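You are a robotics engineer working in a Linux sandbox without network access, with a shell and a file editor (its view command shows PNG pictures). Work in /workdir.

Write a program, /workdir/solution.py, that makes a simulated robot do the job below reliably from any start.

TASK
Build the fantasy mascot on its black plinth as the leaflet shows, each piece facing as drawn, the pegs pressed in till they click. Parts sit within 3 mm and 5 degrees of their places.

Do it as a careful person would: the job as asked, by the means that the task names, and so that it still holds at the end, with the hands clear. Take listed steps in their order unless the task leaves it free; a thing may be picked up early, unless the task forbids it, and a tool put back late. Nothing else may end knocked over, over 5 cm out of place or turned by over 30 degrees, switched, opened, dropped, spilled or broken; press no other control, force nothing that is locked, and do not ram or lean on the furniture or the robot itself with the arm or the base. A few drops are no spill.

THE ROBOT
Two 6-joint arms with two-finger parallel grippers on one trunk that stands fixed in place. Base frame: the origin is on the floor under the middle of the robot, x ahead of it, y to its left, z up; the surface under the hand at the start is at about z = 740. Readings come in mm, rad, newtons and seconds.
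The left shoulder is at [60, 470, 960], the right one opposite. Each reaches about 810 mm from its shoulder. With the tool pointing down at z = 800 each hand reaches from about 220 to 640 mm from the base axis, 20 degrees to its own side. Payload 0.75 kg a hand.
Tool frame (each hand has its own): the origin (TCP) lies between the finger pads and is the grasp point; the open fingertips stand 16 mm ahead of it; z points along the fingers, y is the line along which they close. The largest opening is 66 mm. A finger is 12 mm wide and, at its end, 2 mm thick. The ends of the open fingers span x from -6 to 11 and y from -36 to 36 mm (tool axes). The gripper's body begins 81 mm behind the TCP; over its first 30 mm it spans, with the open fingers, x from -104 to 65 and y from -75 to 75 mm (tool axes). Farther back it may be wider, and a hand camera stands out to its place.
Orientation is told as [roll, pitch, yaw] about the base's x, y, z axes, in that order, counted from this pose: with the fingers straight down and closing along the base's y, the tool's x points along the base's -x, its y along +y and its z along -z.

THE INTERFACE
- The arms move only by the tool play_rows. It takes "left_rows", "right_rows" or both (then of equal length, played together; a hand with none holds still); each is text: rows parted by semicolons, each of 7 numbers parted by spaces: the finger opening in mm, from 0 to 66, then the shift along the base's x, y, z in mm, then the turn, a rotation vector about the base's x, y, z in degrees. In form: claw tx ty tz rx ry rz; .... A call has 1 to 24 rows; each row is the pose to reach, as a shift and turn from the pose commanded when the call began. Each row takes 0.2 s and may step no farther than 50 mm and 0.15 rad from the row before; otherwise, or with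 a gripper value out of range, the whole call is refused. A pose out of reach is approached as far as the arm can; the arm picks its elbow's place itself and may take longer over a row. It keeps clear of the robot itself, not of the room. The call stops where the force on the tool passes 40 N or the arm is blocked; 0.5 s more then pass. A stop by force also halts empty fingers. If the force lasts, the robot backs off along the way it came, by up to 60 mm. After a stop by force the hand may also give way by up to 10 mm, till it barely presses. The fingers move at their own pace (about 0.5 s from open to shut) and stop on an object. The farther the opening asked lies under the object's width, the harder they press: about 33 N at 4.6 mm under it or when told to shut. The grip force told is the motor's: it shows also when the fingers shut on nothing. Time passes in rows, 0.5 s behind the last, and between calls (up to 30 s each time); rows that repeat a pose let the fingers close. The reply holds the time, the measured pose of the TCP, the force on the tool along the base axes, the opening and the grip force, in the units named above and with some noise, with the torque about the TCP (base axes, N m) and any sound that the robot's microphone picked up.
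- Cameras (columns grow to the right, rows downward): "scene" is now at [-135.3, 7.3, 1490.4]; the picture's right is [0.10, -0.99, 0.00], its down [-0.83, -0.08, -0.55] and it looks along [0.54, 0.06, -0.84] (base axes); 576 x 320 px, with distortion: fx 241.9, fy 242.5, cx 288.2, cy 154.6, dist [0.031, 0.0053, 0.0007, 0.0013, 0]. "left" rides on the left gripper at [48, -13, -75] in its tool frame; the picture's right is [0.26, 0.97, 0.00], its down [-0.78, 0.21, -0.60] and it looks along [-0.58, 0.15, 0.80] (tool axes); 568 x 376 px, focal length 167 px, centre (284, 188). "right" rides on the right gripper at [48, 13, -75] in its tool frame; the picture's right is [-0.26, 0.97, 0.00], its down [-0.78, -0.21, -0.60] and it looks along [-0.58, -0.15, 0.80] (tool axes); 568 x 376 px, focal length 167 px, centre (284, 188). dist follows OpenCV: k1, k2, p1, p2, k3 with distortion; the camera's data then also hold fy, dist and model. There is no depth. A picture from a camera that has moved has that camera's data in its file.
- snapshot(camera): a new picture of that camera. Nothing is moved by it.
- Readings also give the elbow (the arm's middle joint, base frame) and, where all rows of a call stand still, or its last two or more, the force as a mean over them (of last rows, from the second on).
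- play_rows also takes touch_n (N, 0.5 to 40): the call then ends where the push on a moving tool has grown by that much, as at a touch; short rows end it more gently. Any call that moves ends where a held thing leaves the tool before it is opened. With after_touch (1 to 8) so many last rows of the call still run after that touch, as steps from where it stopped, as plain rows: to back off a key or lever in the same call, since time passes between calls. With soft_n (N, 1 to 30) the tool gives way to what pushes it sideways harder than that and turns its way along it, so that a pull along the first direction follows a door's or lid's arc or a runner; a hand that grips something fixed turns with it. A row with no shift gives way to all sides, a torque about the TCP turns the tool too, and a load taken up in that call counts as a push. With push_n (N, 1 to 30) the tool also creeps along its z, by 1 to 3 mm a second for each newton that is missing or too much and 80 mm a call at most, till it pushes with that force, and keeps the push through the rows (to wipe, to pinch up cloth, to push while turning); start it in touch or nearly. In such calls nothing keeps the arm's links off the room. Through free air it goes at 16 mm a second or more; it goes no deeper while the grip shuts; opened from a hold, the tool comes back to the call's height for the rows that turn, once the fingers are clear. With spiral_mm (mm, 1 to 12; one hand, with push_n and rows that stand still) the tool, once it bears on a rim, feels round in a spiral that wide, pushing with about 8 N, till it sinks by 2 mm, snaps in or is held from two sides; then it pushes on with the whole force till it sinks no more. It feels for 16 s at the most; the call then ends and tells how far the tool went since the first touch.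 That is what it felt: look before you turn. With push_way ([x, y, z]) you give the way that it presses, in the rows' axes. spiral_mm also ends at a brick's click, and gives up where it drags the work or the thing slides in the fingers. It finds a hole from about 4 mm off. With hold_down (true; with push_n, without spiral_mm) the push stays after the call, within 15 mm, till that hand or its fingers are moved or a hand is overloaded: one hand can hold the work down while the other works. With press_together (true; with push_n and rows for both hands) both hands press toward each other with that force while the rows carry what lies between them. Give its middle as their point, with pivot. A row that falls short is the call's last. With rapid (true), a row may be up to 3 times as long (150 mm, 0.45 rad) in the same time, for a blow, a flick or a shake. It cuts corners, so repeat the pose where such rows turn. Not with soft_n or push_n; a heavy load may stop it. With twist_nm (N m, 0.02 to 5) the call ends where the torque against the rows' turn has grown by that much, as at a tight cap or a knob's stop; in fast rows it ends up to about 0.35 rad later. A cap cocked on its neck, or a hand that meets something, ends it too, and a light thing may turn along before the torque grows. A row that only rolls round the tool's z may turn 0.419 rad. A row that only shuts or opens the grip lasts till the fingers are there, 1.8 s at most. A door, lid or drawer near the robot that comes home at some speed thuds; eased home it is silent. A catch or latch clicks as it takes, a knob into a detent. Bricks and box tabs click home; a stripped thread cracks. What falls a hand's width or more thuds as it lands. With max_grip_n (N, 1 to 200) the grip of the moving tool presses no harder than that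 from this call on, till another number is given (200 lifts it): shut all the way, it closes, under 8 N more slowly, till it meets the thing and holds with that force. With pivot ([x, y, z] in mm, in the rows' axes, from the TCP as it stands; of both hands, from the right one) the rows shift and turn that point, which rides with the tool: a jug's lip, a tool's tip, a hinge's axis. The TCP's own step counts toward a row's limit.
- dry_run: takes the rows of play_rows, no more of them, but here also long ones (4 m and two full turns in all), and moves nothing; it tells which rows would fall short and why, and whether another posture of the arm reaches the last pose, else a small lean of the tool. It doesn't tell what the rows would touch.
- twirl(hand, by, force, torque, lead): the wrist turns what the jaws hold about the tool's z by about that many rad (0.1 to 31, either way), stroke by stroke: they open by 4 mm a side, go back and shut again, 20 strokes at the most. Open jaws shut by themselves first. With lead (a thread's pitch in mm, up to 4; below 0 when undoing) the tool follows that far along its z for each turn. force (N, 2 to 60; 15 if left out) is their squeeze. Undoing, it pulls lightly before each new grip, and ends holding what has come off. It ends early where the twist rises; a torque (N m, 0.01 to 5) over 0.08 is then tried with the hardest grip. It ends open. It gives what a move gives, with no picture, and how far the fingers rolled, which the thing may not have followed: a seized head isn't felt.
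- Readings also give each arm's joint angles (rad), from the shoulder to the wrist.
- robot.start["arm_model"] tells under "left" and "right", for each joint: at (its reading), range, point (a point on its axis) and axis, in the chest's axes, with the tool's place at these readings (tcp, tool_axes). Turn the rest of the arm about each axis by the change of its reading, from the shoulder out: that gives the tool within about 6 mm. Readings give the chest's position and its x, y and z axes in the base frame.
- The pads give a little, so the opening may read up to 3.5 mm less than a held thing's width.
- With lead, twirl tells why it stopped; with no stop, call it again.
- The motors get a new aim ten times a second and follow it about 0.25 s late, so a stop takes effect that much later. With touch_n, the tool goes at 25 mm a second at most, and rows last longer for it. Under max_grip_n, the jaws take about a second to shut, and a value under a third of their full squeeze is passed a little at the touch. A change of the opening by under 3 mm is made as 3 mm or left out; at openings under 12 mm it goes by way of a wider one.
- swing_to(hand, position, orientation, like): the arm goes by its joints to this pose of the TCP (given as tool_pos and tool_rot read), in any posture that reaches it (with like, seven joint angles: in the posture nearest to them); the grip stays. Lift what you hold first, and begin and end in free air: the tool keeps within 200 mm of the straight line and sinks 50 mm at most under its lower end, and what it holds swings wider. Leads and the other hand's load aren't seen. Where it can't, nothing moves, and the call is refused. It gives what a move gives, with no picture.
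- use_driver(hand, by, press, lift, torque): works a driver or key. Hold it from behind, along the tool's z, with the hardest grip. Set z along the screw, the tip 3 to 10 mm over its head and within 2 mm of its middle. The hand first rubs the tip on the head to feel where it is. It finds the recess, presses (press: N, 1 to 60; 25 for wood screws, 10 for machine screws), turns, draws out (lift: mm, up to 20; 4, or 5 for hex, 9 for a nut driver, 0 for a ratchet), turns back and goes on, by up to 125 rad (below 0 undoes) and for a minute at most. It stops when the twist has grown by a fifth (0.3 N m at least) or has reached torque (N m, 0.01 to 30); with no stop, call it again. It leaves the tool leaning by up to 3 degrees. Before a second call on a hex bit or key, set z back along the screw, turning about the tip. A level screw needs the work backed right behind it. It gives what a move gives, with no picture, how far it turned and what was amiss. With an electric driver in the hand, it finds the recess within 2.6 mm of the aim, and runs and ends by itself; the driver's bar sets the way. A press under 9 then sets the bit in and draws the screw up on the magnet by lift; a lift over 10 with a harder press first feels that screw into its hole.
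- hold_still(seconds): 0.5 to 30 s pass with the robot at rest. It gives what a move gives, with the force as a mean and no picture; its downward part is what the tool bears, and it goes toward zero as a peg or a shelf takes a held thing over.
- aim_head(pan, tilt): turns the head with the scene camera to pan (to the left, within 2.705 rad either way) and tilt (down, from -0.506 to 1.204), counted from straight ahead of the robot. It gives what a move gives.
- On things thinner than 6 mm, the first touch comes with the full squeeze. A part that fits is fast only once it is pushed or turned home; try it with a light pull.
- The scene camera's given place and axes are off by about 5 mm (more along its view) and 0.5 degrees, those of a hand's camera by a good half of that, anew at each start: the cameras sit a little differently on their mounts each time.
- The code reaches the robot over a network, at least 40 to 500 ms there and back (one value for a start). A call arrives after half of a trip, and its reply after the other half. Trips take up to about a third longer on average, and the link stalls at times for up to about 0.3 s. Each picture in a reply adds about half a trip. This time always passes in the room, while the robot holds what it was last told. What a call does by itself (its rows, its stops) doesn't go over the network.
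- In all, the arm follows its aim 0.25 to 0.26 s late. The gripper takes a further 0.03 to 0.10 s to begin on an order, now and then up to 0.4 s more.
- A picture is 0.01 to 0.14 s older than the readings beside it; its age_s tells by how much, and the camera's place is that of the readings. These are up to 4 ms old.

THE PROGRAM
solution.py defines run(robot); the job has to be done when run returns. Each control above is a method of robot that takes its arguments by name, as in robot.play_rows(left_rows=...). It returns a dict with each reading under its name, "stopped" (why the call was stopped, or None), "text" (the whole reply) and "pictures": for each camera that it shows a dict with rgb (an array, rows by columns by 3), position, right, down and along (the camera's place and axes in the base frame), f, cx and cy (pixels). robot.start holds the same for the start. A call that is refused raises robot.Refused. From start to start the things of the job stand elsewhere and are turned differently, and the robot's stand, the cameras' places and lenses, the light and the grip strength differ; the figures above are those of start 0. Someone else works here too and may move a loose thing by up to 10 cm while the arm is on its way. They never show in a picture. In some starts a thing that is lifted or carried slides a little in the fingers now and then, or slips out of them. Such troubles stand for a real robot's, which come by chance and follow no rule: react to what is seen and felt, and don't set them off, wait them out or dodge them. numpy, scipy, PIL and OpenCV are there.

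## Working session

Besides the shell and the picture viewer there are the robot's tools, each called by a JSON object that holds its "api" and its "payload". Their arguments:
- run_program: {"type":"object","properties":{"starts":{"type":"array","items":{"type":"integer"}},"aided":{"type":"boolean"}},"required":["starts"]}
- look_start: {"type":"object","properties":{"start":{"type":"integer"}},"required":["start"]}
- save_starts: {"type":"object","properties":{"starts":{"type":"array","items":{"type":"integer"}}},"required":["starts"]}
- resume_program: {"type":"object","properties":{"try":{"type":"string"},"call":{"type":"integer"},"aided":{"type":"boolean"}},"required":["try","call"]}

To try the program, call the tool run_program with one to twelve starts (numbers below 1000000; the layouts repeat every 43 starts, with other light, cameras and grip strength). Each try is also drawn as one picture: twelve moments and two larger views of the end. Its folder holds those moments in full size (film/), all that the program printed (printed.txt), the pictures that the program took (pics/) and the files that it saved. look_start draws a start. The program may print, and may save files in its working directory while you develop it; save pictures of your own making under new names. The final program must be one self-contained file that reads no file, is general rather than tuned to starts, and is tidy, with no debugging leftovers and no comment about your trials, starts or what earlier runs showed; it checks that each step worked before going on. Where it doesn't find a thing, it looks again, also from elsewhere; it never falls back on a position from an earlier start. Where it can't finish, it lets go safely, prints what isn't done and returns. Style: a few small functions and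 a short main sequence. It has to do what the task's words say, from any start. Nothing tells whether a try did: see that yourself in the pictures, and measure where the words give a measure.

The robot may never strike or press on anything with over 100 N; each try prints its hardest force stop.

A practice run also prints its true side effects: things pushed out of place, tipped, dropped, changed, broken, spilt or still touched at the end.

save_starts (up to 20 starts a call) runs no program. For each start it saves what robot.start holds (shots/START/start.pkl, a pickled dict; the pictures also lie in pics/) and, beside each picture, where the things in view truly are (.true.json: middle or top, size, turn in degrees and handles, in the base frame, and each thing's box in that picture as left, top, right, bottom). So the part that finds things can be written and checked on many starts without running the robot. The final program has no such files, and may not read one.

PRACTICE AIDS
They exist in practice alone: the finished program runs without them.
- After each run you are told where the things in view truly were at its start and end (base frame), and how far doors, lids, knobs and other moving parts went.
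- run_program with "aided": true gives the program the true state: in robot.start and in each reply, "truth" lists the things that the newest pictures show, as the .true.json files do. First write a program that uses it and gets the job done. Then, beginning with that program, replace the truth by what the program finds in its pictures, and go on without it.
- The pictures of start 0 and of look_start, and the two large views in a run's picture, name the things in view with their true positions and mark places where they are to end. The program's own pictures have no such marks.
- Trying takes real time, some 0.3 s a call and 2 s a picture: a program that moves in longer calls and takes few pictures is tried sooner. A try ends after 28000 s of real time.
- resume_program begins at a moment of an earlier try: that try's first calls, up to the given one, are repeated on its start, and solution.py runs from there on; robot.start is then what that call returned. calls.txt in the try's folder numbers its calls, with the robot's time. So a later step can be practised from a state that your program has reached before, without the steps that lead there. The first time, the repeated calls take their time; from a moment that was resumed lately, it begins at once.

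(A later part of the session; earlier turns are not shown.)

View /workdir/v/a.png

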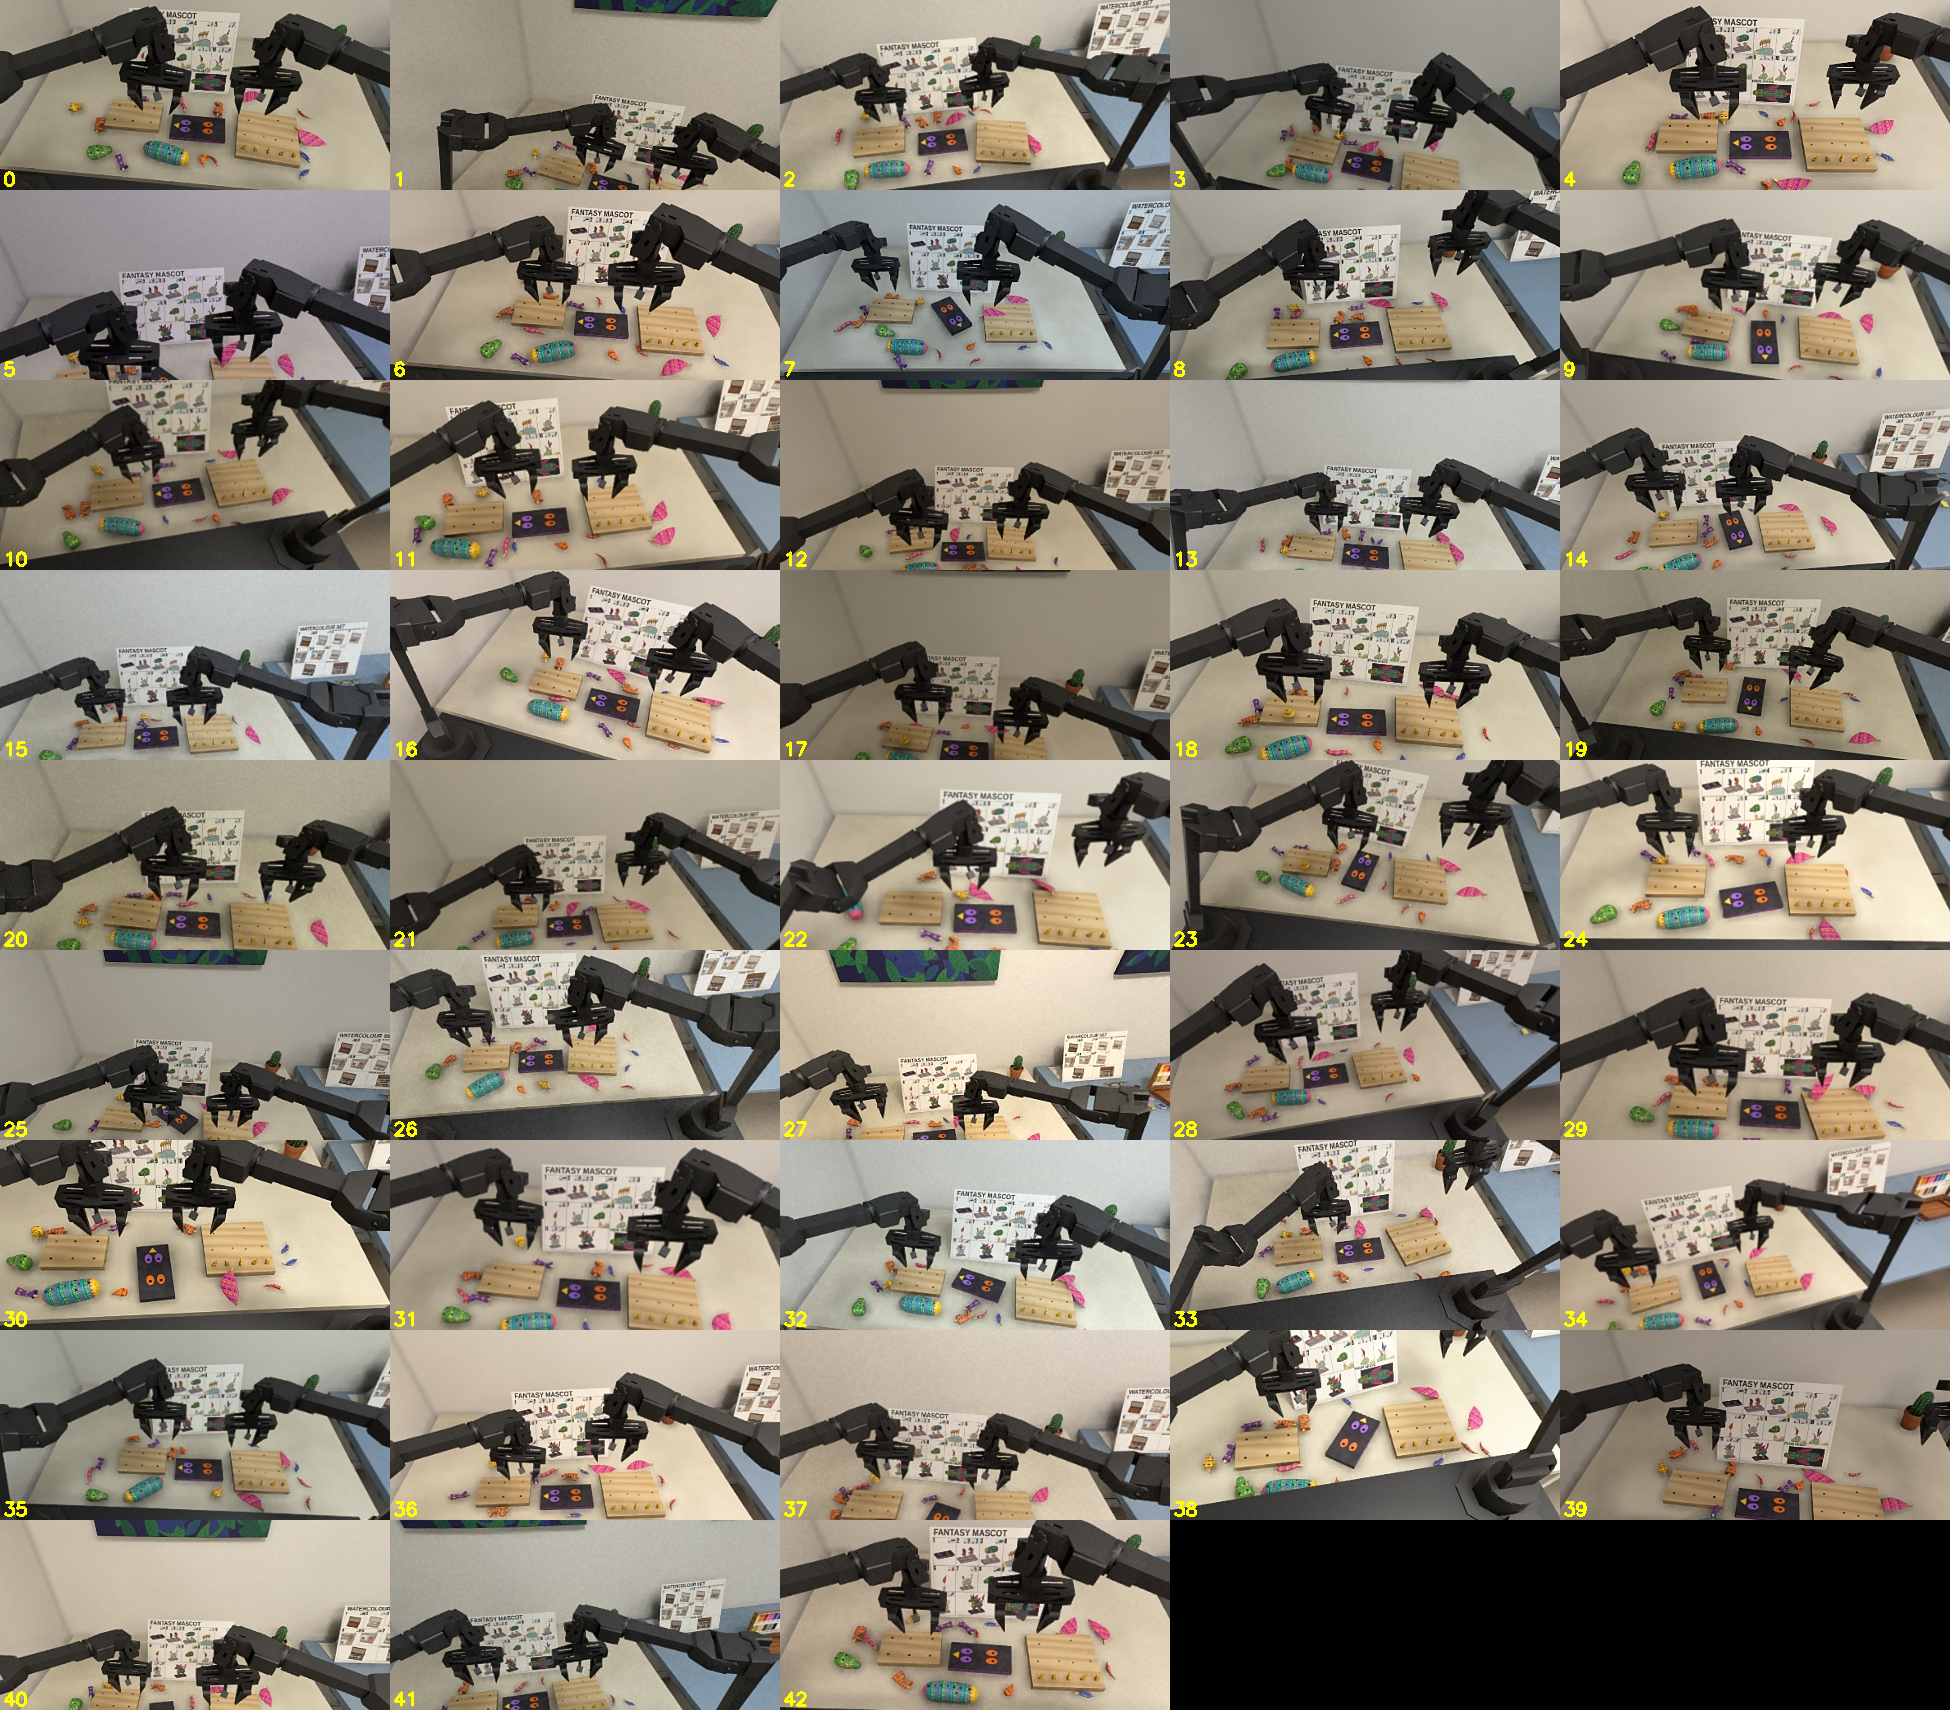

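```bash
cd /workdir; ls; wc src/*.py *.py
```

```text
__pycache__
bot.py
collect.py
conv.py
data.py
export.py
fake.py
kfit.py
kin.py
mb.py
mb2.py
models
ov.py
pics
ref1.py
runs
seed.py
sfm.py
sheet.py
shots
solution.py
src
start0
t.py
tru.py
unw.py
up.py
v
   82   274  2053 src/a_geo.py
  116  1004  7099 src/b_parts.py
  122   871  5948 src/c_model.py
  100   765  5017 src/d_compare.py
   41   179  2384 bot.py
   59   243  3931 collect.py
   20    84  1752 conv.py
   15    52   794 data.py
   19   144  1519 export.py
   20    79  1082 fake.py
   36   128  2144 kfit.py
   43   130  2336 kin.py
  180   521 14216 mb.py
  116   362  8081 mb2.py
    5    27   262 ov.py
   19    99  1495 ref1.py
   48   192  4221 seed.py
  100   285  7725 sfm.py
   10    40   622 sheet.py
   27    89  1764 solution.py
    5    11   240 t.py
    7    16   235 tru.py
    5    20   303 unw.py
    6    11   237 up.py
 1201  5626 75460 total
```

```bash
cd /workdir; cat src/a_geo.py src/c_model.py src/d_compare.py
```

```text
"""Builds the fantasy mascot on its plinth.

Every piece has a painted 3D model that is fitted to the pictures of the hand cameras. A piece is
picked up, handed over where the first grasp does not suit its seat, steered over its hole while
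the other hand watches, pressed home and checked. Lengths are in mm, poses are 4x4 matrices.
"""
from functools import lru_cache

import cv2
import numpy as np
from scipy.interpolate import CubicSpline
from scipy.optimize import least_squares
from scipy.sparse import csc_matrix
from scipy.spatial import ConvexHull, cKDTree
from scipy.spatial.transform import Rotation

# ---------------------------------------------------------------- geometry

UP = np.array([0., 0., 1.])
DOWN = np.diag([-1., 1., -1.])


def turn(vector):
    return Rotation.from_rotvec(vector).as_matrix()


def turn_of(R):
    return Rotation.from_matrix(R).as_rotvec()


def pose(R=np.eye(3), p=(0, 0, 0)):
    R, p = np.asarray(R), np.asarray(p)
    T = np.zeros(np.broadcast_shapes(R.shape[:-2], p.shape[:-1]) + (4, 4))
    T[..., :3, :3], T[..., :3, 3], T[..., 3, 3] = R, p, 1
    return T


def shift(x=0., y=0., z=0.):
    return pose(p=(x, y, z))


def inv(T):
    return np.linalg.inv(T)


def apply(T, points):
    points = np.asarray(points)
    place = T[..., None, :3, 3] if points.ndim > 1 else T[..., :3, 3]
    return points @ np.swapaxes(T[..., :3, :3], -1, -2) + place


def norm(v):
    return np.linalg.norm(v, axis=-1)


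def unit(v):
    return v / (norm(v)[..., None] + 1e-12)


def step_pose(d):
    return pose(turn(d[..., 3:]), d[..., :3])


def step_of(T):
    return np.concatenate([T[..., :3, 3], turn_of(T[..., :3, :3])], -1)


def adjoint(T):
    R = T[:3, :3]
    return np.block([[R, np.cross(T[:3, 3], R.T).T], [np.zeros((3, 3)), R]])


def weight(mm, rad):
    return np.diag([mm ** -2.] * 3 + [rad ** -2.] * 3)


def box(xs, ys, zs):
    return np.array([[x, y, z] for x in xs for y in ys for z in zs], float)


def planes_of(corners):
    return np.unique(ConvexHull(corners).equations.round(4), axis=0)
# ---------------------------------------------------------------- models of the pieces


def paint(part, v, u):
    """The folk pattern: rows of eyes and of triangles, parted by dots and lines."""
    band = np.floor(v * part['bands'])
    y, x = v * part['bands'] - band, u % 1 - .5
    eye = (part['bands'] - band) % 2 == 1
    ground, ring, triangle = part['colours']
    out = np.zeros(y.shape + (3,), np.float32) + COLOUR[ground]
    for k, colour in part.get('caps', ()):
        out[band == k] = COLOUR[colour]
    out[np.hypot((y - .16) / .05, (u * 3 % 1 - .5) / .25) < 1] = COLOUR['white']
    out[eye & (np.hypot((y - .572) / .217, x / .305) < 1)] = COLOUR[ring]
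    out[eye & (np.hypot((y - .572) / .087, x / .135) < 1)] = COLOUR['black']
    out[(np.abs(y - .968) < .02) & (band < part['bands'] - 1)] = COLOUR['black']
    out[~eye & (np.abs(x) < .74 * (y - .452))] = COLOUR[triangle]
    return out


def skin(part, v, u):
    """Points of the lofted skin, v along it and u (in repeats of the pattern) round it."""
    rings = np.array(part['rings'], float)
    x, y, z, a, b = CubicSpline(np.linspace(0, 1, rings.shape[1]), rings, axis=1)(v)
    angle = 2 * np.pi * u / part['repeats']
    swell = 1 + part['square'] * np.sin(2 * angle) ** 2
    across, along = np.maximum(a, .05) * swell * np.cos(angle), np.maximum(b, .05) * swell * np.sin(angle)
    if 'floor' in part:
        return np.stack(np.broadcast_arrays(x, y + across, np.maximum(z + along, part['floor'])), -1)
    return np.stack(np.broadcast_arrays(x + across, y + along, z), -1)


def facets(grid):
    """Middles and area normals of a grid's cells."""
    a, b, c, d = grid[:-1, :-1], grid[:-1, 1:], grid[1:, 1:], grid[1:, :-1]
    return ((a + b + c + d) / 4).reshape(-1, 3), np.cross(b - d, c - a).reshape(-1, 3) / 2


def spacing(part, step):
    v = np.linspace(0, 1, 100)
    grid = skin(part, v[:, None], np.linspace(0, part['repeats'], 25)[None])
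    length = np.r_[0, np.cumsum(norm(np.diff(grid, axis=0)).max(1))]
    girth = norm(np.diff(grid, axis=1)).max() * 24
    rows = np.interp(np.linspace(0, length[-1], int(length[-1] / step) + 2), length, v)
    return rows, np.linspace(0, part['repeats'], int(girth / step) + 7)


def decorate(part, points, colours):
    """Paints the holes, and the head's eyes and mouth."""
    x, y, z = np.moveaxis(points, -1, 0)
    for hx, hy, side, width in part.get('holes', ()):
        inside = np.maximum(np.abs(x - hx), np.abs(y - hy)) < width / 2
        colours[inside & ((z - z.mean()) * side > 0)] = COLOUR['hole']
    for sx, sz, a, b, colour in part.get('spots', ()):
        colours[np.hypot((x - sx) / a, (z - sz) / b) < 1] = COLOUR[colour]
    return colours


def peg_grid(x, y, z0, z1, width, step):
    n = int(8 / step) + 1
    a, one = np.linspace(-1, 1, n + 1)[:-1], np.ones(n)
    square = np.r_[np.c_[a, -one], np.c_[one, a], np.c_[-a, one], np.c_[-one, -a], [[-1, -1]]]
    way = np.sign(z1 - z0)
    z = np.r_[np.linspace(z0, z1 - 2 * way, 2 * n + 1), z1 - way, [z1] * (n // 2 + 2)]
    r = np.r_[[width / 2] * (2 * n + 1), width / 2 - .5, np.linspace(width / 2 - 1, 0, n // 2 + 2)]
    grid = np.dstack([r[:, None, None] * square + [x, y], z[:, None] + 0 * square[:, 0]])
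    return grid[::int(way)]


def loft_cloud(part, step, v, u):
    fine_v, fine_u = (np.interp((np.arange(3 * len(a) - 3) + .5) / 3, np.arange(len(a)), a) for a in (v, u))
    colours = paint(part, *np.broadcast_arrays(fine_v[:, None], fine_u[None]))
    if 'holes' in part:
        colours = decorate(part, skin(part, fine_v[:, None], fine_u[None]), colours)
    colours = cv2.resize(colours, (len(u) - 1, len(v) - 1), interpolation=cv2.INTER_AREA)
    grid = skin(part, v[:, None], u[None])
    k = np.linspace(0, 1, len(u) // 7 + 2)[:, None, None]
    low, high = grid[0].mean(0), grid[-1].mean(0)
    faces = [(grid, colours.reshape(-1, 3)), (low + k * (grid[0] - low), COLOUR[part['colours'][0]]),
             (high + k[::-1] * (grid[-1] - high), COLOUR[part['colours'][0]])]
    faces += [(peg_grid(*peg, step), COLOUR['wood']) for peg in part.get('pegs', ())]
    return join_faces(faces)


def join_faces(faces):
    cells = [facets(grid) for grid, _ in faces]
    colours = [np.broadcast_to(colour, cell[0].shape) for cell, (_, colour) in zip(cells, faces)]
    return [np.vstack(a).astype(np.float32) for a in (*zip(*cells), colours)]


def plinth_cloud(step):
    """The plinth's top with its ovals, holes and arrow."""
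    nx, ny = int(210 / step), int(110 / step)
    x, y = np.meshgrid((np.arange(3 * nx) + .5) * 70 / nx - 105, (np.arange(3 * ny) + .5) * 110 / 3 / ny - 55)
    y = np.abs(y)
    colours = np.zeros(x.shape + (3,), np.float32) + COLOUR['slate']
    for oval, hole, colour in ((-48.4, -44, 'violet'), (37.7, 42, 'orange')):
        colours[np.hypot((x - oval) / 19, (y - 17) / 12.5) < 1] = COLOUR[colour]
        colours[np.maximum(np.abs(x - hole), np.abs(y - 17)) < 4.6] = COLOUR['hole']
    colours[(x < -73) & (y < .65 * (x + 95))] = COLOUR['yellow']
    colours = cv2.resize(colours, (nx, ny), interpolation=cv2.INTER_AREA)
    x, y = np.meshgrid(np.linspace(-105, 105, nx + 1), np.linspace(-55, 55, ny + 1))
    points, normals, colours = join_faces([(np.dstack([x, y, 0 * x]), colours.reshape(-1, 3))])
    keep = (points[:, 0] > -101) & (points[:, 0] < 66) & (np.abs(points[:, 1]) < 39)
    return points[keep], normals[keep], colours[keep]


def part_of(kind):
    """The model of a kind of piece; a right one is the left one mirrored."""
    part = dict(PARTS[kind.replace('right', 'left')])
    if kind.startswith('right'):
        part['rings'] = np.array(part['rings']) * [[1], [-1], [1], [1], [1]]
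    return part


@lru_cache(maxsize=60)
def cloud(kind, step):
    """Points, area normals and colours of a piece, about a step apart."""
    if kind == 'plinth':
        return plinth_cloud(step)
    part = part_of(kind)
    return loft_cloud(part, step, *spacing(part, step))
# ---------------------------------------------------------------- comparing models with pictures


def blur(image, sigma):
    return cv2.GaussianBlur(image, (0, 0), sigma, borderType=cv2.BORDER_REPLICATE)


def grow(image, size):
    return cv2.dilate(image, np.ones((size, size)))


def shrink(image, size):
    return cv2.erode(image, np.ones((size, size)))


def splat(points, normals, f, centre, shape):
    """Sparse matrix that spreads the visible points over the pixels, and which points these are."""
    h, w = shape
    z = np.maximum(points[:, 2], 1)
    area = -np.einsum('ij,ij->i', points, normals) * f * f / z ** 3
    u, v = points[:, 0] / z * f + centre[0], points[:, 1] / z * f + centre[1]
    i = np.flatnonzero((area > 0) & (z > 10) & (u > 0) & (u < w - 1) & (v > 0) & (v < h - 1))
    pixel = (v[i] + .5).astype(int) * w + (u[i] + .5).astype(int)
    nearest = np.full(h * w, 1e9, np.float32)
    np.minimum.at(nearest, pixel, z[i])
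    i = i[z[i] < nearest[pixel] + 5 + 3 * z[i] / f]
    (a, u), (b, v) = np.modf(u[i]), np.modf(v[i])
    shares = np.stack([(1 - a) * (1 - b), a * (1 - b), (1 - a) * b, a * b], 1) * area[i, None]
    pixels = (v * w + u).astype(np.int32)[:, None] + np.array([0, 1, w, w + 1], np.int32)
    return csc_matrix((shares.ravel(), pixels.ravel(), np.arange(len(i) + 1) * 4), (h * w, len(i))), i


def render(model, points, normals, f, centre, shape):
    """Colours, cover and depth of a model."""
    spread, i = splat(points, normals, f, centre, shape)
    sums = (spread @ np.c_[model[2][i], np.ones(len(i), np.float32), points[i, 2]]).reshape(*shape, 5)
    sums = sums.astype(np.float32)
    cover = np.minimum(sums[..., 3], 1)
    cover[shrink((cover > .3).astype(np.uint8), 3) > 0] = 1
    colours = sums[..., :3] * (cover / (sums[..., 3] + 1e-6))[..., None]
    depth = np.maximum(blur(sums[..., 4], 1.5) / (blur(sums[..., 3], 1.5) + 1e-9), 10)
    return colours, cover, depth, (spread, i, sums[..., 3])


def backdrop(image, cover):
    """What lies behind a piece, carried in from the dull pixels round it."""
    top = image.max(2)
    trust = (grow(cover, 3) < .05) * (.01 + np.exp(-((top - image.min(2)) / (top + 10) / .35) ** 2))
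    both = np.dstack([image * trust[..., None], trust]).astype(np.float32)
    both = blur(both, 1.5) + .01 * blur(both, 4)
    return both[..., :3] / (both[..., 3:] + 1e-12)


def light(colours, seen, trust):
    """The model's colours in the shading and the colour cast of the picture."""
    shade = blur((seen * colours).sum(2) * trust, 3) / (blur((colours ** 2).sum(2) * trust, 3) + 1e-3)
    inside = trust > .5
    usual = max(np.median(shade[inside]), .25)
    lit = np.clip(shade, .4 * usual, 2 * usual)[..., None] * colours
    a, b = lit[inside], seen[inside]
    ridge = np.eye(3) * (a * a).sum() * .015
    return lit @ np.linalg.solve(a.T @ a + ridge, a.T @ b + ridge).astype(np.float32)


def compare(view, model, T, scale, outline=True):
    """Normal equations for a step of the pose T (in the camera's frame), the misfit and the pixel count."""
    R, place = T[:3, :3].astype(np.float32), T[:3, 3].astype(np.float32)
    points = model[0] @ R.T + place
    image, front = view.level(scale)
    f, centre = view.f / scale, view.centre / scale - .5
    uv = points[::7, :2] / np.maximum(points[::7, 2:], 10) * f + centre
    low = np.maximum(uv.min(0).astype(int) - 6, 0)
    high = np.minimum(uv.max(0).astype(int) + 7, image.shape[1::-1])
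    if (high - low).min() < 10:
        return None
    window = np.s_[low[1]:high[1], low[0]:high[0]]
    image, front, centre = image[window], front[window], centre - low
    colours, cover, depth, extra = render(model, points, model[1] @ R.T, f, centre, front.shape)
    free = (front > depth - 1.5) & (outline | (shrink(cover, 5) > .99))
    free[:3] = free[-3:] = free[:, :3] = free[:, -3:] = False
    behind = backdrop(image, cover)
    colours, cover, image = blur(colours, .7), blur(cover, .7), blur(image, .7)
    if (cover * free > .5).sum() < 15:
        return None
    behind *= (1 - cover)[..., None]
    expected = light(colours, image - behind, cover * free) + behind
    level = blur(expected.mean(2), 2)[..., None] + 20
    residual = (image - expected) / level
    y, x = np.nonzero((cover > .03) & free)
    error = blur((residual ** 2).sum(2) * free, 1)[y, x]
    usual = np.median(error) + 2e-3
    trust = .35 / np.sqrt(usual + error / 3)
    gx, gy = (cv2.Sobel(expected + image, -1, *d, ksize=1)[y, x] / 4 / level[y, x] for d in ((1, 0), (0, 1)))
    ray = np.c_[(x - centre[0]) / f, (y - centre[1]) / f, np.ones(len(x))]
    z = depth[y, x]
    slope = np.stack([gx, gy, -gx * ray[:, :1] - gy * ray[:, 1:2]], 2) * (f / z * trust)[:, None, None] @ R
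    J = -np.concatenate([slope, np.cross(((ray * z[:, None] - place) @ R)[:, None], slope)], 2).reshape(-1, 6)
    r = (residual[y, x] * trust[:, None]).ravel()
    if view.hook: return view.hook(locals())  # DEV
    return J.T @ J, J.T @ r, np.sqrt(np.minimum(error, 1).mean()), len(y)
```

```bash
cd /workdir; cat kin.py bot.py; cut -c1-220 src/b_parts.py | head -120
```

```text
import numpy as np
from scipy.spatial.transform import Rotation as Rot
SIDE={'left':1,'right':-1}
QMIN=np.array([-3.054,-1.815,0.035,-3.054,-1.832,-3.054]); QMAX=np.array([3.054,1.221,3.106,3.054,2.199,3.054])
UP=np.array([0,0,1.]); DOWN=np.diag([-1.,1,-1])
def rv(v): return Rot.from_rotvec(v).as_matrix()
def lg(R): return Rot.from_matrix(R).as_rotvec()
def rx(a): c,s=np.cos(a),np.sin(a); return np.array([[1,0,0],[0,c,-s],[0,s,c]])
def ry(a): c,s=np.cos(a),np.sin(a); return np.array([[c,0,s],[0,1,0],[-s,0,c]])
def rz(a): c,s=np.cos(a),np.sin(a); return np.array([[c,-s,0],[s,c,0],[0,0,1]])
def pose(R=np.eye(3),p=(0,0,0)):
    T=np.eye(4);T[:3,:3]=R;T[:3,3]=p;return T
def inv(T): return pose(T[:3,:3].T,-T[:3,:3].T@T[:3,3])
def app(T,P): return np.asarray(P)@T[:3,:3].T+T[:3,3]
def unit(v): v=np.asarray(v,float); return v/np.linalg.norm(v,axis=-1,keepdims=True)
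def chain(h,q):
    s=-SIDE[h]; S=np.array([60,470.*SIDE[h],960])
    R1=rz(s*q[0]);R2=R1@ry(q[1]);E=S+R2@[59.55,0,300];R3=R2@ry(q[2]);W=E+300*R3[:,2]
    R4=R3@rz(s*q[3]);R5=R4@ry(q[4]);R6=R5@rz(s*q[5])
    return pose(R6,W+199.7*R6[:,2]),np.array([S,S,E,W,W,W]),np.array([s*UP,R1[:,1],R1[:,1],s*R3[:,2],R4[:,1],s*R5[:,2]])
def fk(h,q): return chain(h,q)[0]
def jac(h,q):
    T,P,A=chain(h,q); return np.vstack([np.cross(A,T[:3,3]-P).T,A.T])
def iks(h,T):
    s=-SIDE[h]; W=T[:3,3]-199.7*T[:3,2]-[60,470.*SIDE[h],960]
    a=np.arctan2(W[1],W[0]); r=np.hypot(W[0],W[1]); d=np.linalg.norm(W); L=np.hypot(59.55,300); o=np.arctan2(59.55,300)
    c=(d*d-L*L-9e4)/(600*L)
    if abs(c)>1: return []
    e=np.arccos(c); q2=np.arctan2(r,W[2])-np.arctan2(300*np.sin(e),L+300*np.cos(e))-o; q3=e+o
    M=(rz(a)@ry(q2+q3)).T@T[:3,:3]; out=[]
    for k in (1,-1):
        q=np.array([s*a,q2,q3,s*np.arctan2(k*M[1,2],k*M[0,2]),k*np.arccos(np.clip(M[2,2],-1,1)),s*np.arctan2(k*M[2,1],-k*M[2,0])])
        out.append(q)
    return out
def ik(h,T,near):
    o=iks(h,T)
    if not o: return None
    o=[near+(q-near+np.pi)%(2*np.pi)-np.pi for q in o]
    return min(o,key=lambda q:np.abs(q-near).sum())
def rdq(r,h): return np.delete(r[h+'_joint angles'],2)
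def rdT(r,h): return pose(Rot.from_euler('xyz',r[h+'_tool_rot']).as_matrix()@DOWN,r[h+'_tool_pos'])
def campose(p): 
    R=np.array([p['right'],p['down'],p['along']]).T; u,_,v=np.linalg.svd(R); return pose(u@v,p['position'])
from kin import *
import pickle
CAM={h:pose(np.array([[.2562*s,-.7754,-.5772],[.9666,.2058*s,.1528*s],[0,-.5972,.8021]]),[48.5,-13*s,-74.7]) for h,s in SIDE.items()}
for h in CAM:
    u,_,v=np.linalg.svd(CAM[h][:3,:3]); CAM[h][:3,:3]=u@v
def ok(q,m=.08): return q is not None and (q>QMIN+m).all() and (q<QMAX-m).all()
BOX=np.array([[x,y,z] for x in(-104,65) for y in(-75,75) for z in(-81,-111)]+[[x,y,16] for x in(-6,11) for y in(-36,36)])
class Bot:
    def __init__(s,robot):
        s.r=robot; s.last=robot.start; s.cmd={h:rdT(s.last,h) for h in SIDE}; s.open={h:min(66,s.last[h+'_opening']) for h in SIDE}; s.pics=[]; s.truth=[]
    def q(s,h): return rdq(s.last,h)
    def T(s,h): return rdT(s.last,h)
    def rows(s,h,Ts,**kw):
        c=s.cmd[h]
        txt=';'.join('%.1f '%s.open[h]+' '.join('%.3f'%x for x in np.r_[T[:3,3]-c[:3,3],np.degrees(lg(T[:3,:3]@c[:3,:3].T))]) for T in Ts)
        r=s.last=s.r.play_rows(**{h+'_rows':txt},**kw); s.cmd[h]=Ts[-1].copy()
        if r['stopped']: print('STOP',r['stopped']); s.cmd[h]=s.T(h)
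        return r
    def path(s,h,Ts,hold=1,**kw):
        Ts=list(Ts)+[Ts[-1]]*hold
        for i in range(0,len(Ts),24):
            r=s.rows(h,Ts[i:i+24],**kw)
            if r['stopped']: break
        return r
    def line(s,h,T,step=40,hold=1,**kw):
        c=s.cmd[h]; d=T[:3,3]-c[:3,3]; w=lg(T[:3,:3]@c[:3,:3].T); n=int(max(np.linalg.norm(d)/step,np.linalg.norm(w)/.14))+1
        return s.path(h,[pose(rv(w*i/n)@c[:3,:3],c[:3,3]+d*i/n) for i in range(1,n+1)],hold,**kw)
    def joint(s,h,q1,floor=0,hold=1):
        q0=ik(h,s.cmd[h],s.q(h)); n=1
        if q0 is None: q0=s.q(h)
        while True:
            Ts=[fk(h,q0+(q1-q0)*i/n) for i in range(n+1)]
            for i,T in enumerate(Ts): T[2,3]+=min(max(0,floor-app(T,BOX)[:,2].min()),25*min(i,n-i))
            if all(np.linalg.norm(a[:3,3]-b[:3,3])<45 and np.linalg.norm(lg(a[:3,:3]@b[:3,:3].T))<.145 for a,b in zip(Ts,Ts[1:])): break
            n+=1; assert n<300
        return s.path(h,Ts[1:],hold)
    def snap(s,cam,tag=''):
        r=s.r.snapshot(camera=cam); p=dict(r['pictures'][cam]); p['cam']=cam; p['tag']=tag; p['truth']=r.get('truth')
        p['read']={k:v for k,v in s.last.items() if k not in('pictures','truth','text')}; p['cmd']={h:s.cmd[h].copy() for h in SIDE}
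        s.pics.append(p); return p
    def save(s): pickle.dump(s.pics,open('pics.pkl','wb'))
# ---------------------------------------------------------------- the kit

COLOUR = dict(purple=(90, 56, 148), pink=(210, 74, 137), yellow=(222, 181, 36), orange=(206, 103, 36),
    teal=(40, 136, 150), green=(70, 147, 73), red=(170, 40, 27), blue=(55, 85, 180), white=(220, 222, 222),
    black=(38, 30, 36), wood=(190, 165, 130), violet=(125, 80, 190), slate=(50, 48, 55), hole=(10, 9, 8))

# In a piece's frame the mascot faces -x and z is up. rings: middle (x, y, z) and half axes of the
# sections along the piece. pegs: x, y, z of root, z of tip, width. holes: x, y, side, width.
PARTS = {
    'front leg': dict(
        colours=('purple', 'pink', 'yellow'), bands=5, repeats=5, square=0.08,
        pegs=[(0, 0, 0, -12, 8), (0, 0, 58.6, 70, 8)],
        rings=[
            [-5.1, -5.1, -4.1, -1.5, 0, 0.4, 0.7, 0.9, 1, 0.8, 0.5, 0.1, 0, 0, 0, 0],
            [0] * 16,
            [0, 4.5, 8.1, 10.5, 13.9, 17.9, 22, 26.4, 30.3, 34.4, 38.4, 42.3, 46.3, 50.7, 54.7, 58.6],
            [15, 14.6, 12.6, 9.2, 7.6, 7.7, 7.7, 7.9, 8.1, 8.6, 9.4, 10.4, 11.1, 11.5, 11.8, 12],
            [9, 8.8, 8.7, 7.8, 7.4, 7.5, 7.4, 7.4, 7.4, 7.6, 7.8, 8.2, 8.4, 8.7, 8.7, 9]]),
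    'hind leg': dict(
        colours=('orange', 'teal', 'purple'), bands=5, repeats=7, square=0.08,
        pegs=[(0, 0, 0, -12, 8), (0, 0, 58.3, 70, 8)],
        rings=[
            [-6, -5.5, -3.7, 0, 4, 5.5, 6, 5.7, 4.3, 2.1, -0.1, -1.7, -2, -1.7, -1.1, 0],
            [0] * 16,
            [0, 5, 8.6, 10.5, 13, 16.7, 21, 25.9, 29.5, 33.2, 36.7, 40.8, 45.2, 50.1, 54.4, 58.3],
            [18, 17.1, 14.8, 11.7, 8.7, 8.3, 9.2, 10.9, 13, 15.6, 18.1, 19.8, 20.2, 20.1, 19.8, 19.1],
            [9.4, 9.4, 9.3, 8.7, 8.2, 8.1, 8.3, 8.6, 9, 9.4, 9.7, 10, 10, 10.1, 10, 10.2]]),
    'body': dict(
        colours=('teal', 'yellow', 'pink'), bands=11, repeats=14, square=0.10, floor=-28.6,
        caps=[(0, 'yellow'), (1, 'yellow'), (10, 'pink')],
        holes=[(-58, 0, 1, 8.6), (66, 0, 1, 8.6), (-20.4, 17, 1, 7.6), (-20.4, -17, 1, 7.6),
            (-30.5, 0, 1, 6.6), (-11.5, 0, 1, 6.6), (7.5, 0, 1, 6.6), (26.5, 0, 1, 6.6), (45.5, 0, 1, 6.6)],
        rings=[
            [-84.2, -80.4, -75, -67.9, -59.6, -51.2, -42.8, -34, -25.8, -17, -8.5, 0, 8.8, 17.4, 25.9, 34.3,
                42.7, 51.5, 59.5, 67.6, 74.9, 80.9, 85.7],
            [0] * 23,
            [4.8, 3.7, 2.3, 0.4, -1.2, -2.2, -2.5, -2.1, -1.5, -0.8, -0.4, 0, 0.3, 0.5, 0.3, -0.4, -1.1, -1.4,
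                -1.4, -1.3, -1, -0.3, 0.8],
            [8.4, 15.3, 20.4, 23.7, 25.7, 27.2, 27.9, 28.4, 28.8, 29, 28.8, 28.9, 28.9, 29, 28.8, 28.7, 28.3,
                27.6, 26, 23.5, 19.7, 13.9, 6.5],
            [6.2, 15.9, 23, 27.4, 30.2, 32.1, 33.1, 34.1, 34.9, 35.6, 36.3, 37, 37.6, 38, 38, 37.3, 36, 34.4,
                32.2, 28.9, 24.2, 17.7, 9.7]]),
    'spine': dict(
        colours=('yellow', 'blue', 'red'), bands=3, repeats=4, square=0.08,
        pegs=[(0, 0, 0, -14, 6)],
        rings=[
            [0, -0.9, -0.5, 0.4, 1.6, 2.7, 4.3, 6.2, 8.2],
            [0] * 9,
            [0, 3.6, 7.5, 11.7, 15.7, 19.6, 23.4, 27.1, 29.9],
            [6.6, 7.7, 7.7, 7.2, 6.5, 5.3, 3.9, 2.3, 1.2],
            [4.5, 4.4, 4.5, 4.3, 4.3, 3.7, 2.9, 2, 0.8]]),
    'tail': dict(
        colours=('pink', 'teal', 'yellow'), bands=6, repeats=5, square=0.08,
        pegs=[(0, 0, 0, -16, 8), (23.9, 0, 64.7, 76, 6)],
        rings=[
            [0, 1.8, 4.4, 7.7, 11.1, 14.3, 17.2, 20, 22.4, 23.7, 23.9, 23.9, 23.9],
            [0] * 13,
            [0, 5.7, 10.9, 16.1, 20.8, 25.7, 30.9, 36.3, 41.6, 47.2, 53.2, 59.3, 64.7],
            [5.3, 7.6, 8.3, 8.7, 8.9, 9.1, 9.1, 8.8, 8.4, 8.2, 8.1, 8.1, 8],
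            [5.1, 7.2, 8.1, 8.4, 8.8, 8.9, 8.9, 8.6, 8.2, 7.9, 8, 7.9, 8.2]]),
    'flame': dict(
        colours=('orange', 'yellow', 'red'), bands=4, repeats=5, square=0.08,
        rings=[
            [0, 0.1, 0.1, 1.2, 3.2, 5.7, 8.9, 12.5, 16.3],
            [0] * 9,
            [0, 6.5, 13.1, 19.7, 25.9, 31.8, 37.4, 43, 48],
            [9.1, 12.5, 13.9, 13, 10.9, 8.1, 5.1, 2.9, 1],
            [8, 7.7, 7.9, 7.6, 6.8, 5.8, 4.1, 2.5, 0.4]]),
    'neck': dict(
        colours=('yellow', 'purple', 'red'), bands=4, repeats=9, square=0.08,
        pegs=[(0, 0, 0, -16, 8), (-11.7, 0, 39.8, 52, 8)],
        rings=[
            [0, 0.4, 0.5, -0.2, -1.6, -3.1, -4.5, -5.7, -7.5, -9.1, -10.4, -11.3, -11.7],
            [0] * 13,
            [0, 1.9, 4.5, 7.3, 10.8, 14.4, 17.5, 20.2, 24.1, 27.6, 32, 36, 39.8],
            [6.7, 9.2, 12.2, 15, 17.2, 17.8, 15.7, 13.5, 12, 11.3, 11.1, 11, 11.2],
            [6.6, 10.1, 13.7, 16.9, 19.9, 20.8, 17.7, 14.5, 12.5, 11.2, 11, 11, 11]]),
    'head': dict(
        colours=('green', 'pink', 'yellow'), bands=7, repeats=11, square=0.10, floor=-18.8,
        holes=[(5.5, 10, 1, 6.6), (5.5, -10, 1, 6.6), (29.3, 12, 1, 6.6), (29.3, -12, 1, 6.6)],
        spots=[(-6.4, 5.5, 6.3, 7.8, 'white'), (-5.8, 6.2, 4.1, 4.6, 'orange'), (-5.8, 6.2, 2, 2.2, 'black'),
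            (-27, -9.5, 18, 1.6, 'red')],
        rings=[
            [-41.4, -36.9, -30.3, -23.7, -16.8, -10, -3.5, 3.4, 10.1, 17.6, 24.7, 31.6, 37.8, 42.1, 45.4],
            [0] * 15,
            [-7.6, -7.4, -7.2, -6.4, -4.8, -2.7, -1.4, -0.8, 0.2, 0.6, 0.5, 0.6, 0.4, 0, -0.1],
            [5, 11.1, 13.6, 15.1, 16.8, 19.9, 21.7, 22.9, 24.4, 25, 24.4, 23.5, 20.4, 13.8, 7.3],
            [5.3, 10.2, 12.9, 14.6, 15.9, 17.8, 20.2, 22.4, 23.6, 24, 23.7, 22.7, 19.9, 14.9, 8.8]]),
    'left horn': dict(
        colours=('red', 'white', 'yellow'), bands=6, repeats=3, square=0.00,
        pegs=[(0, 0, 0, -14, 6)],
        rings=[
            [0, -0.2, -0.1, -0.1, -0.3, -1.1, -2.6, -4.4, -6.6, -9.5, -12.8, -16.6, -20.4],
            [0, 0.1, -0.3, -1.3, -2.3, -3.8, -5.5, -7.2, -8.7, -10.1, -11.2, -11.8, -12.2],
            [0, 4.7, 9.6, 14.6, 19.1, 23.8, 28, 32.4, 36.3, 39.9, 43.4, 46.5, 48.9],
            [4.5, 5.9, 5.9, 5.6, 5.4, 5, 4.6, 4.1, 3.7, 3.1, 2.5, 1.7, 0.7],
            [4.2, 5.9, 5.8, 5.6, 5.3, 4.9, 4.6, 4.1, 3.6, 3, 2.4, 1.5, 0.9]]),
    'left ear': dict(
        colours=('blue', 'yellow', 'pink'), bands=4, repeats=4, square=0.08,
        pegs=[(0, 0, 0, -14, 6)],
        rings=[
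            [0, -0.9, 0, 1.7, 3.1, 4.8, 6.6, 8.1, 9.3],
            [0, -1.3, -3.4, -6.1, -8.7, -11.6, -14.4, -17.6, -20.6],
            [0, 5.4, 10.7, 15.8, 20.8, 25.7, 30.5, 35.1, 38.9],
            [2.1, 4.3, 4.3, 3.9, 3.7, 3.3, 2.6, 1.8, 1.1],
            [3.8, 6.4, 8.6, 10.8, 10.8, 9.3, 7.1, 4.5, 1]]),
    'left wing': dict(
        colours=('pink', 'yellow', 'purple'), bands=7, repeats=10, square=0.08,
        pegs=[(0, 0, 0, -16, 7)],
        rings=[
            [0, 0, 0.5, 2.1, 4.1, 6.7, 9.7, 13.2, 17.3, 22.1, 27.3, 32.8, 38.9, 45.8, 52],
            [0, -1.9, -3.9, -6.5, -9.3, -12.4, -15.4, -18.4, -21.2, -23.9, -26.4, -28.8, -31.1, -33, -35.1],
            [0, 8.3, 15.8, 23.1, 30.6, 38.6, 46.2, 53.6, 60.7, 67.6, 73.9, 79.8, 85.1, 89.9, 94.2],
            [4.9, 10.8, 16.1, 21.5, 25, 27.4, 29, 29.8, 28.8, 26, 22.1, 18.1, 13.3, 7.4, 2],
            [4.3, 4.5, 4.5, 4.5, 4.4, 4.4, 4.2, 4, 3.8, 3.5, 3.3, 3, 2.5, 1.9, 1.4]]),
}
```

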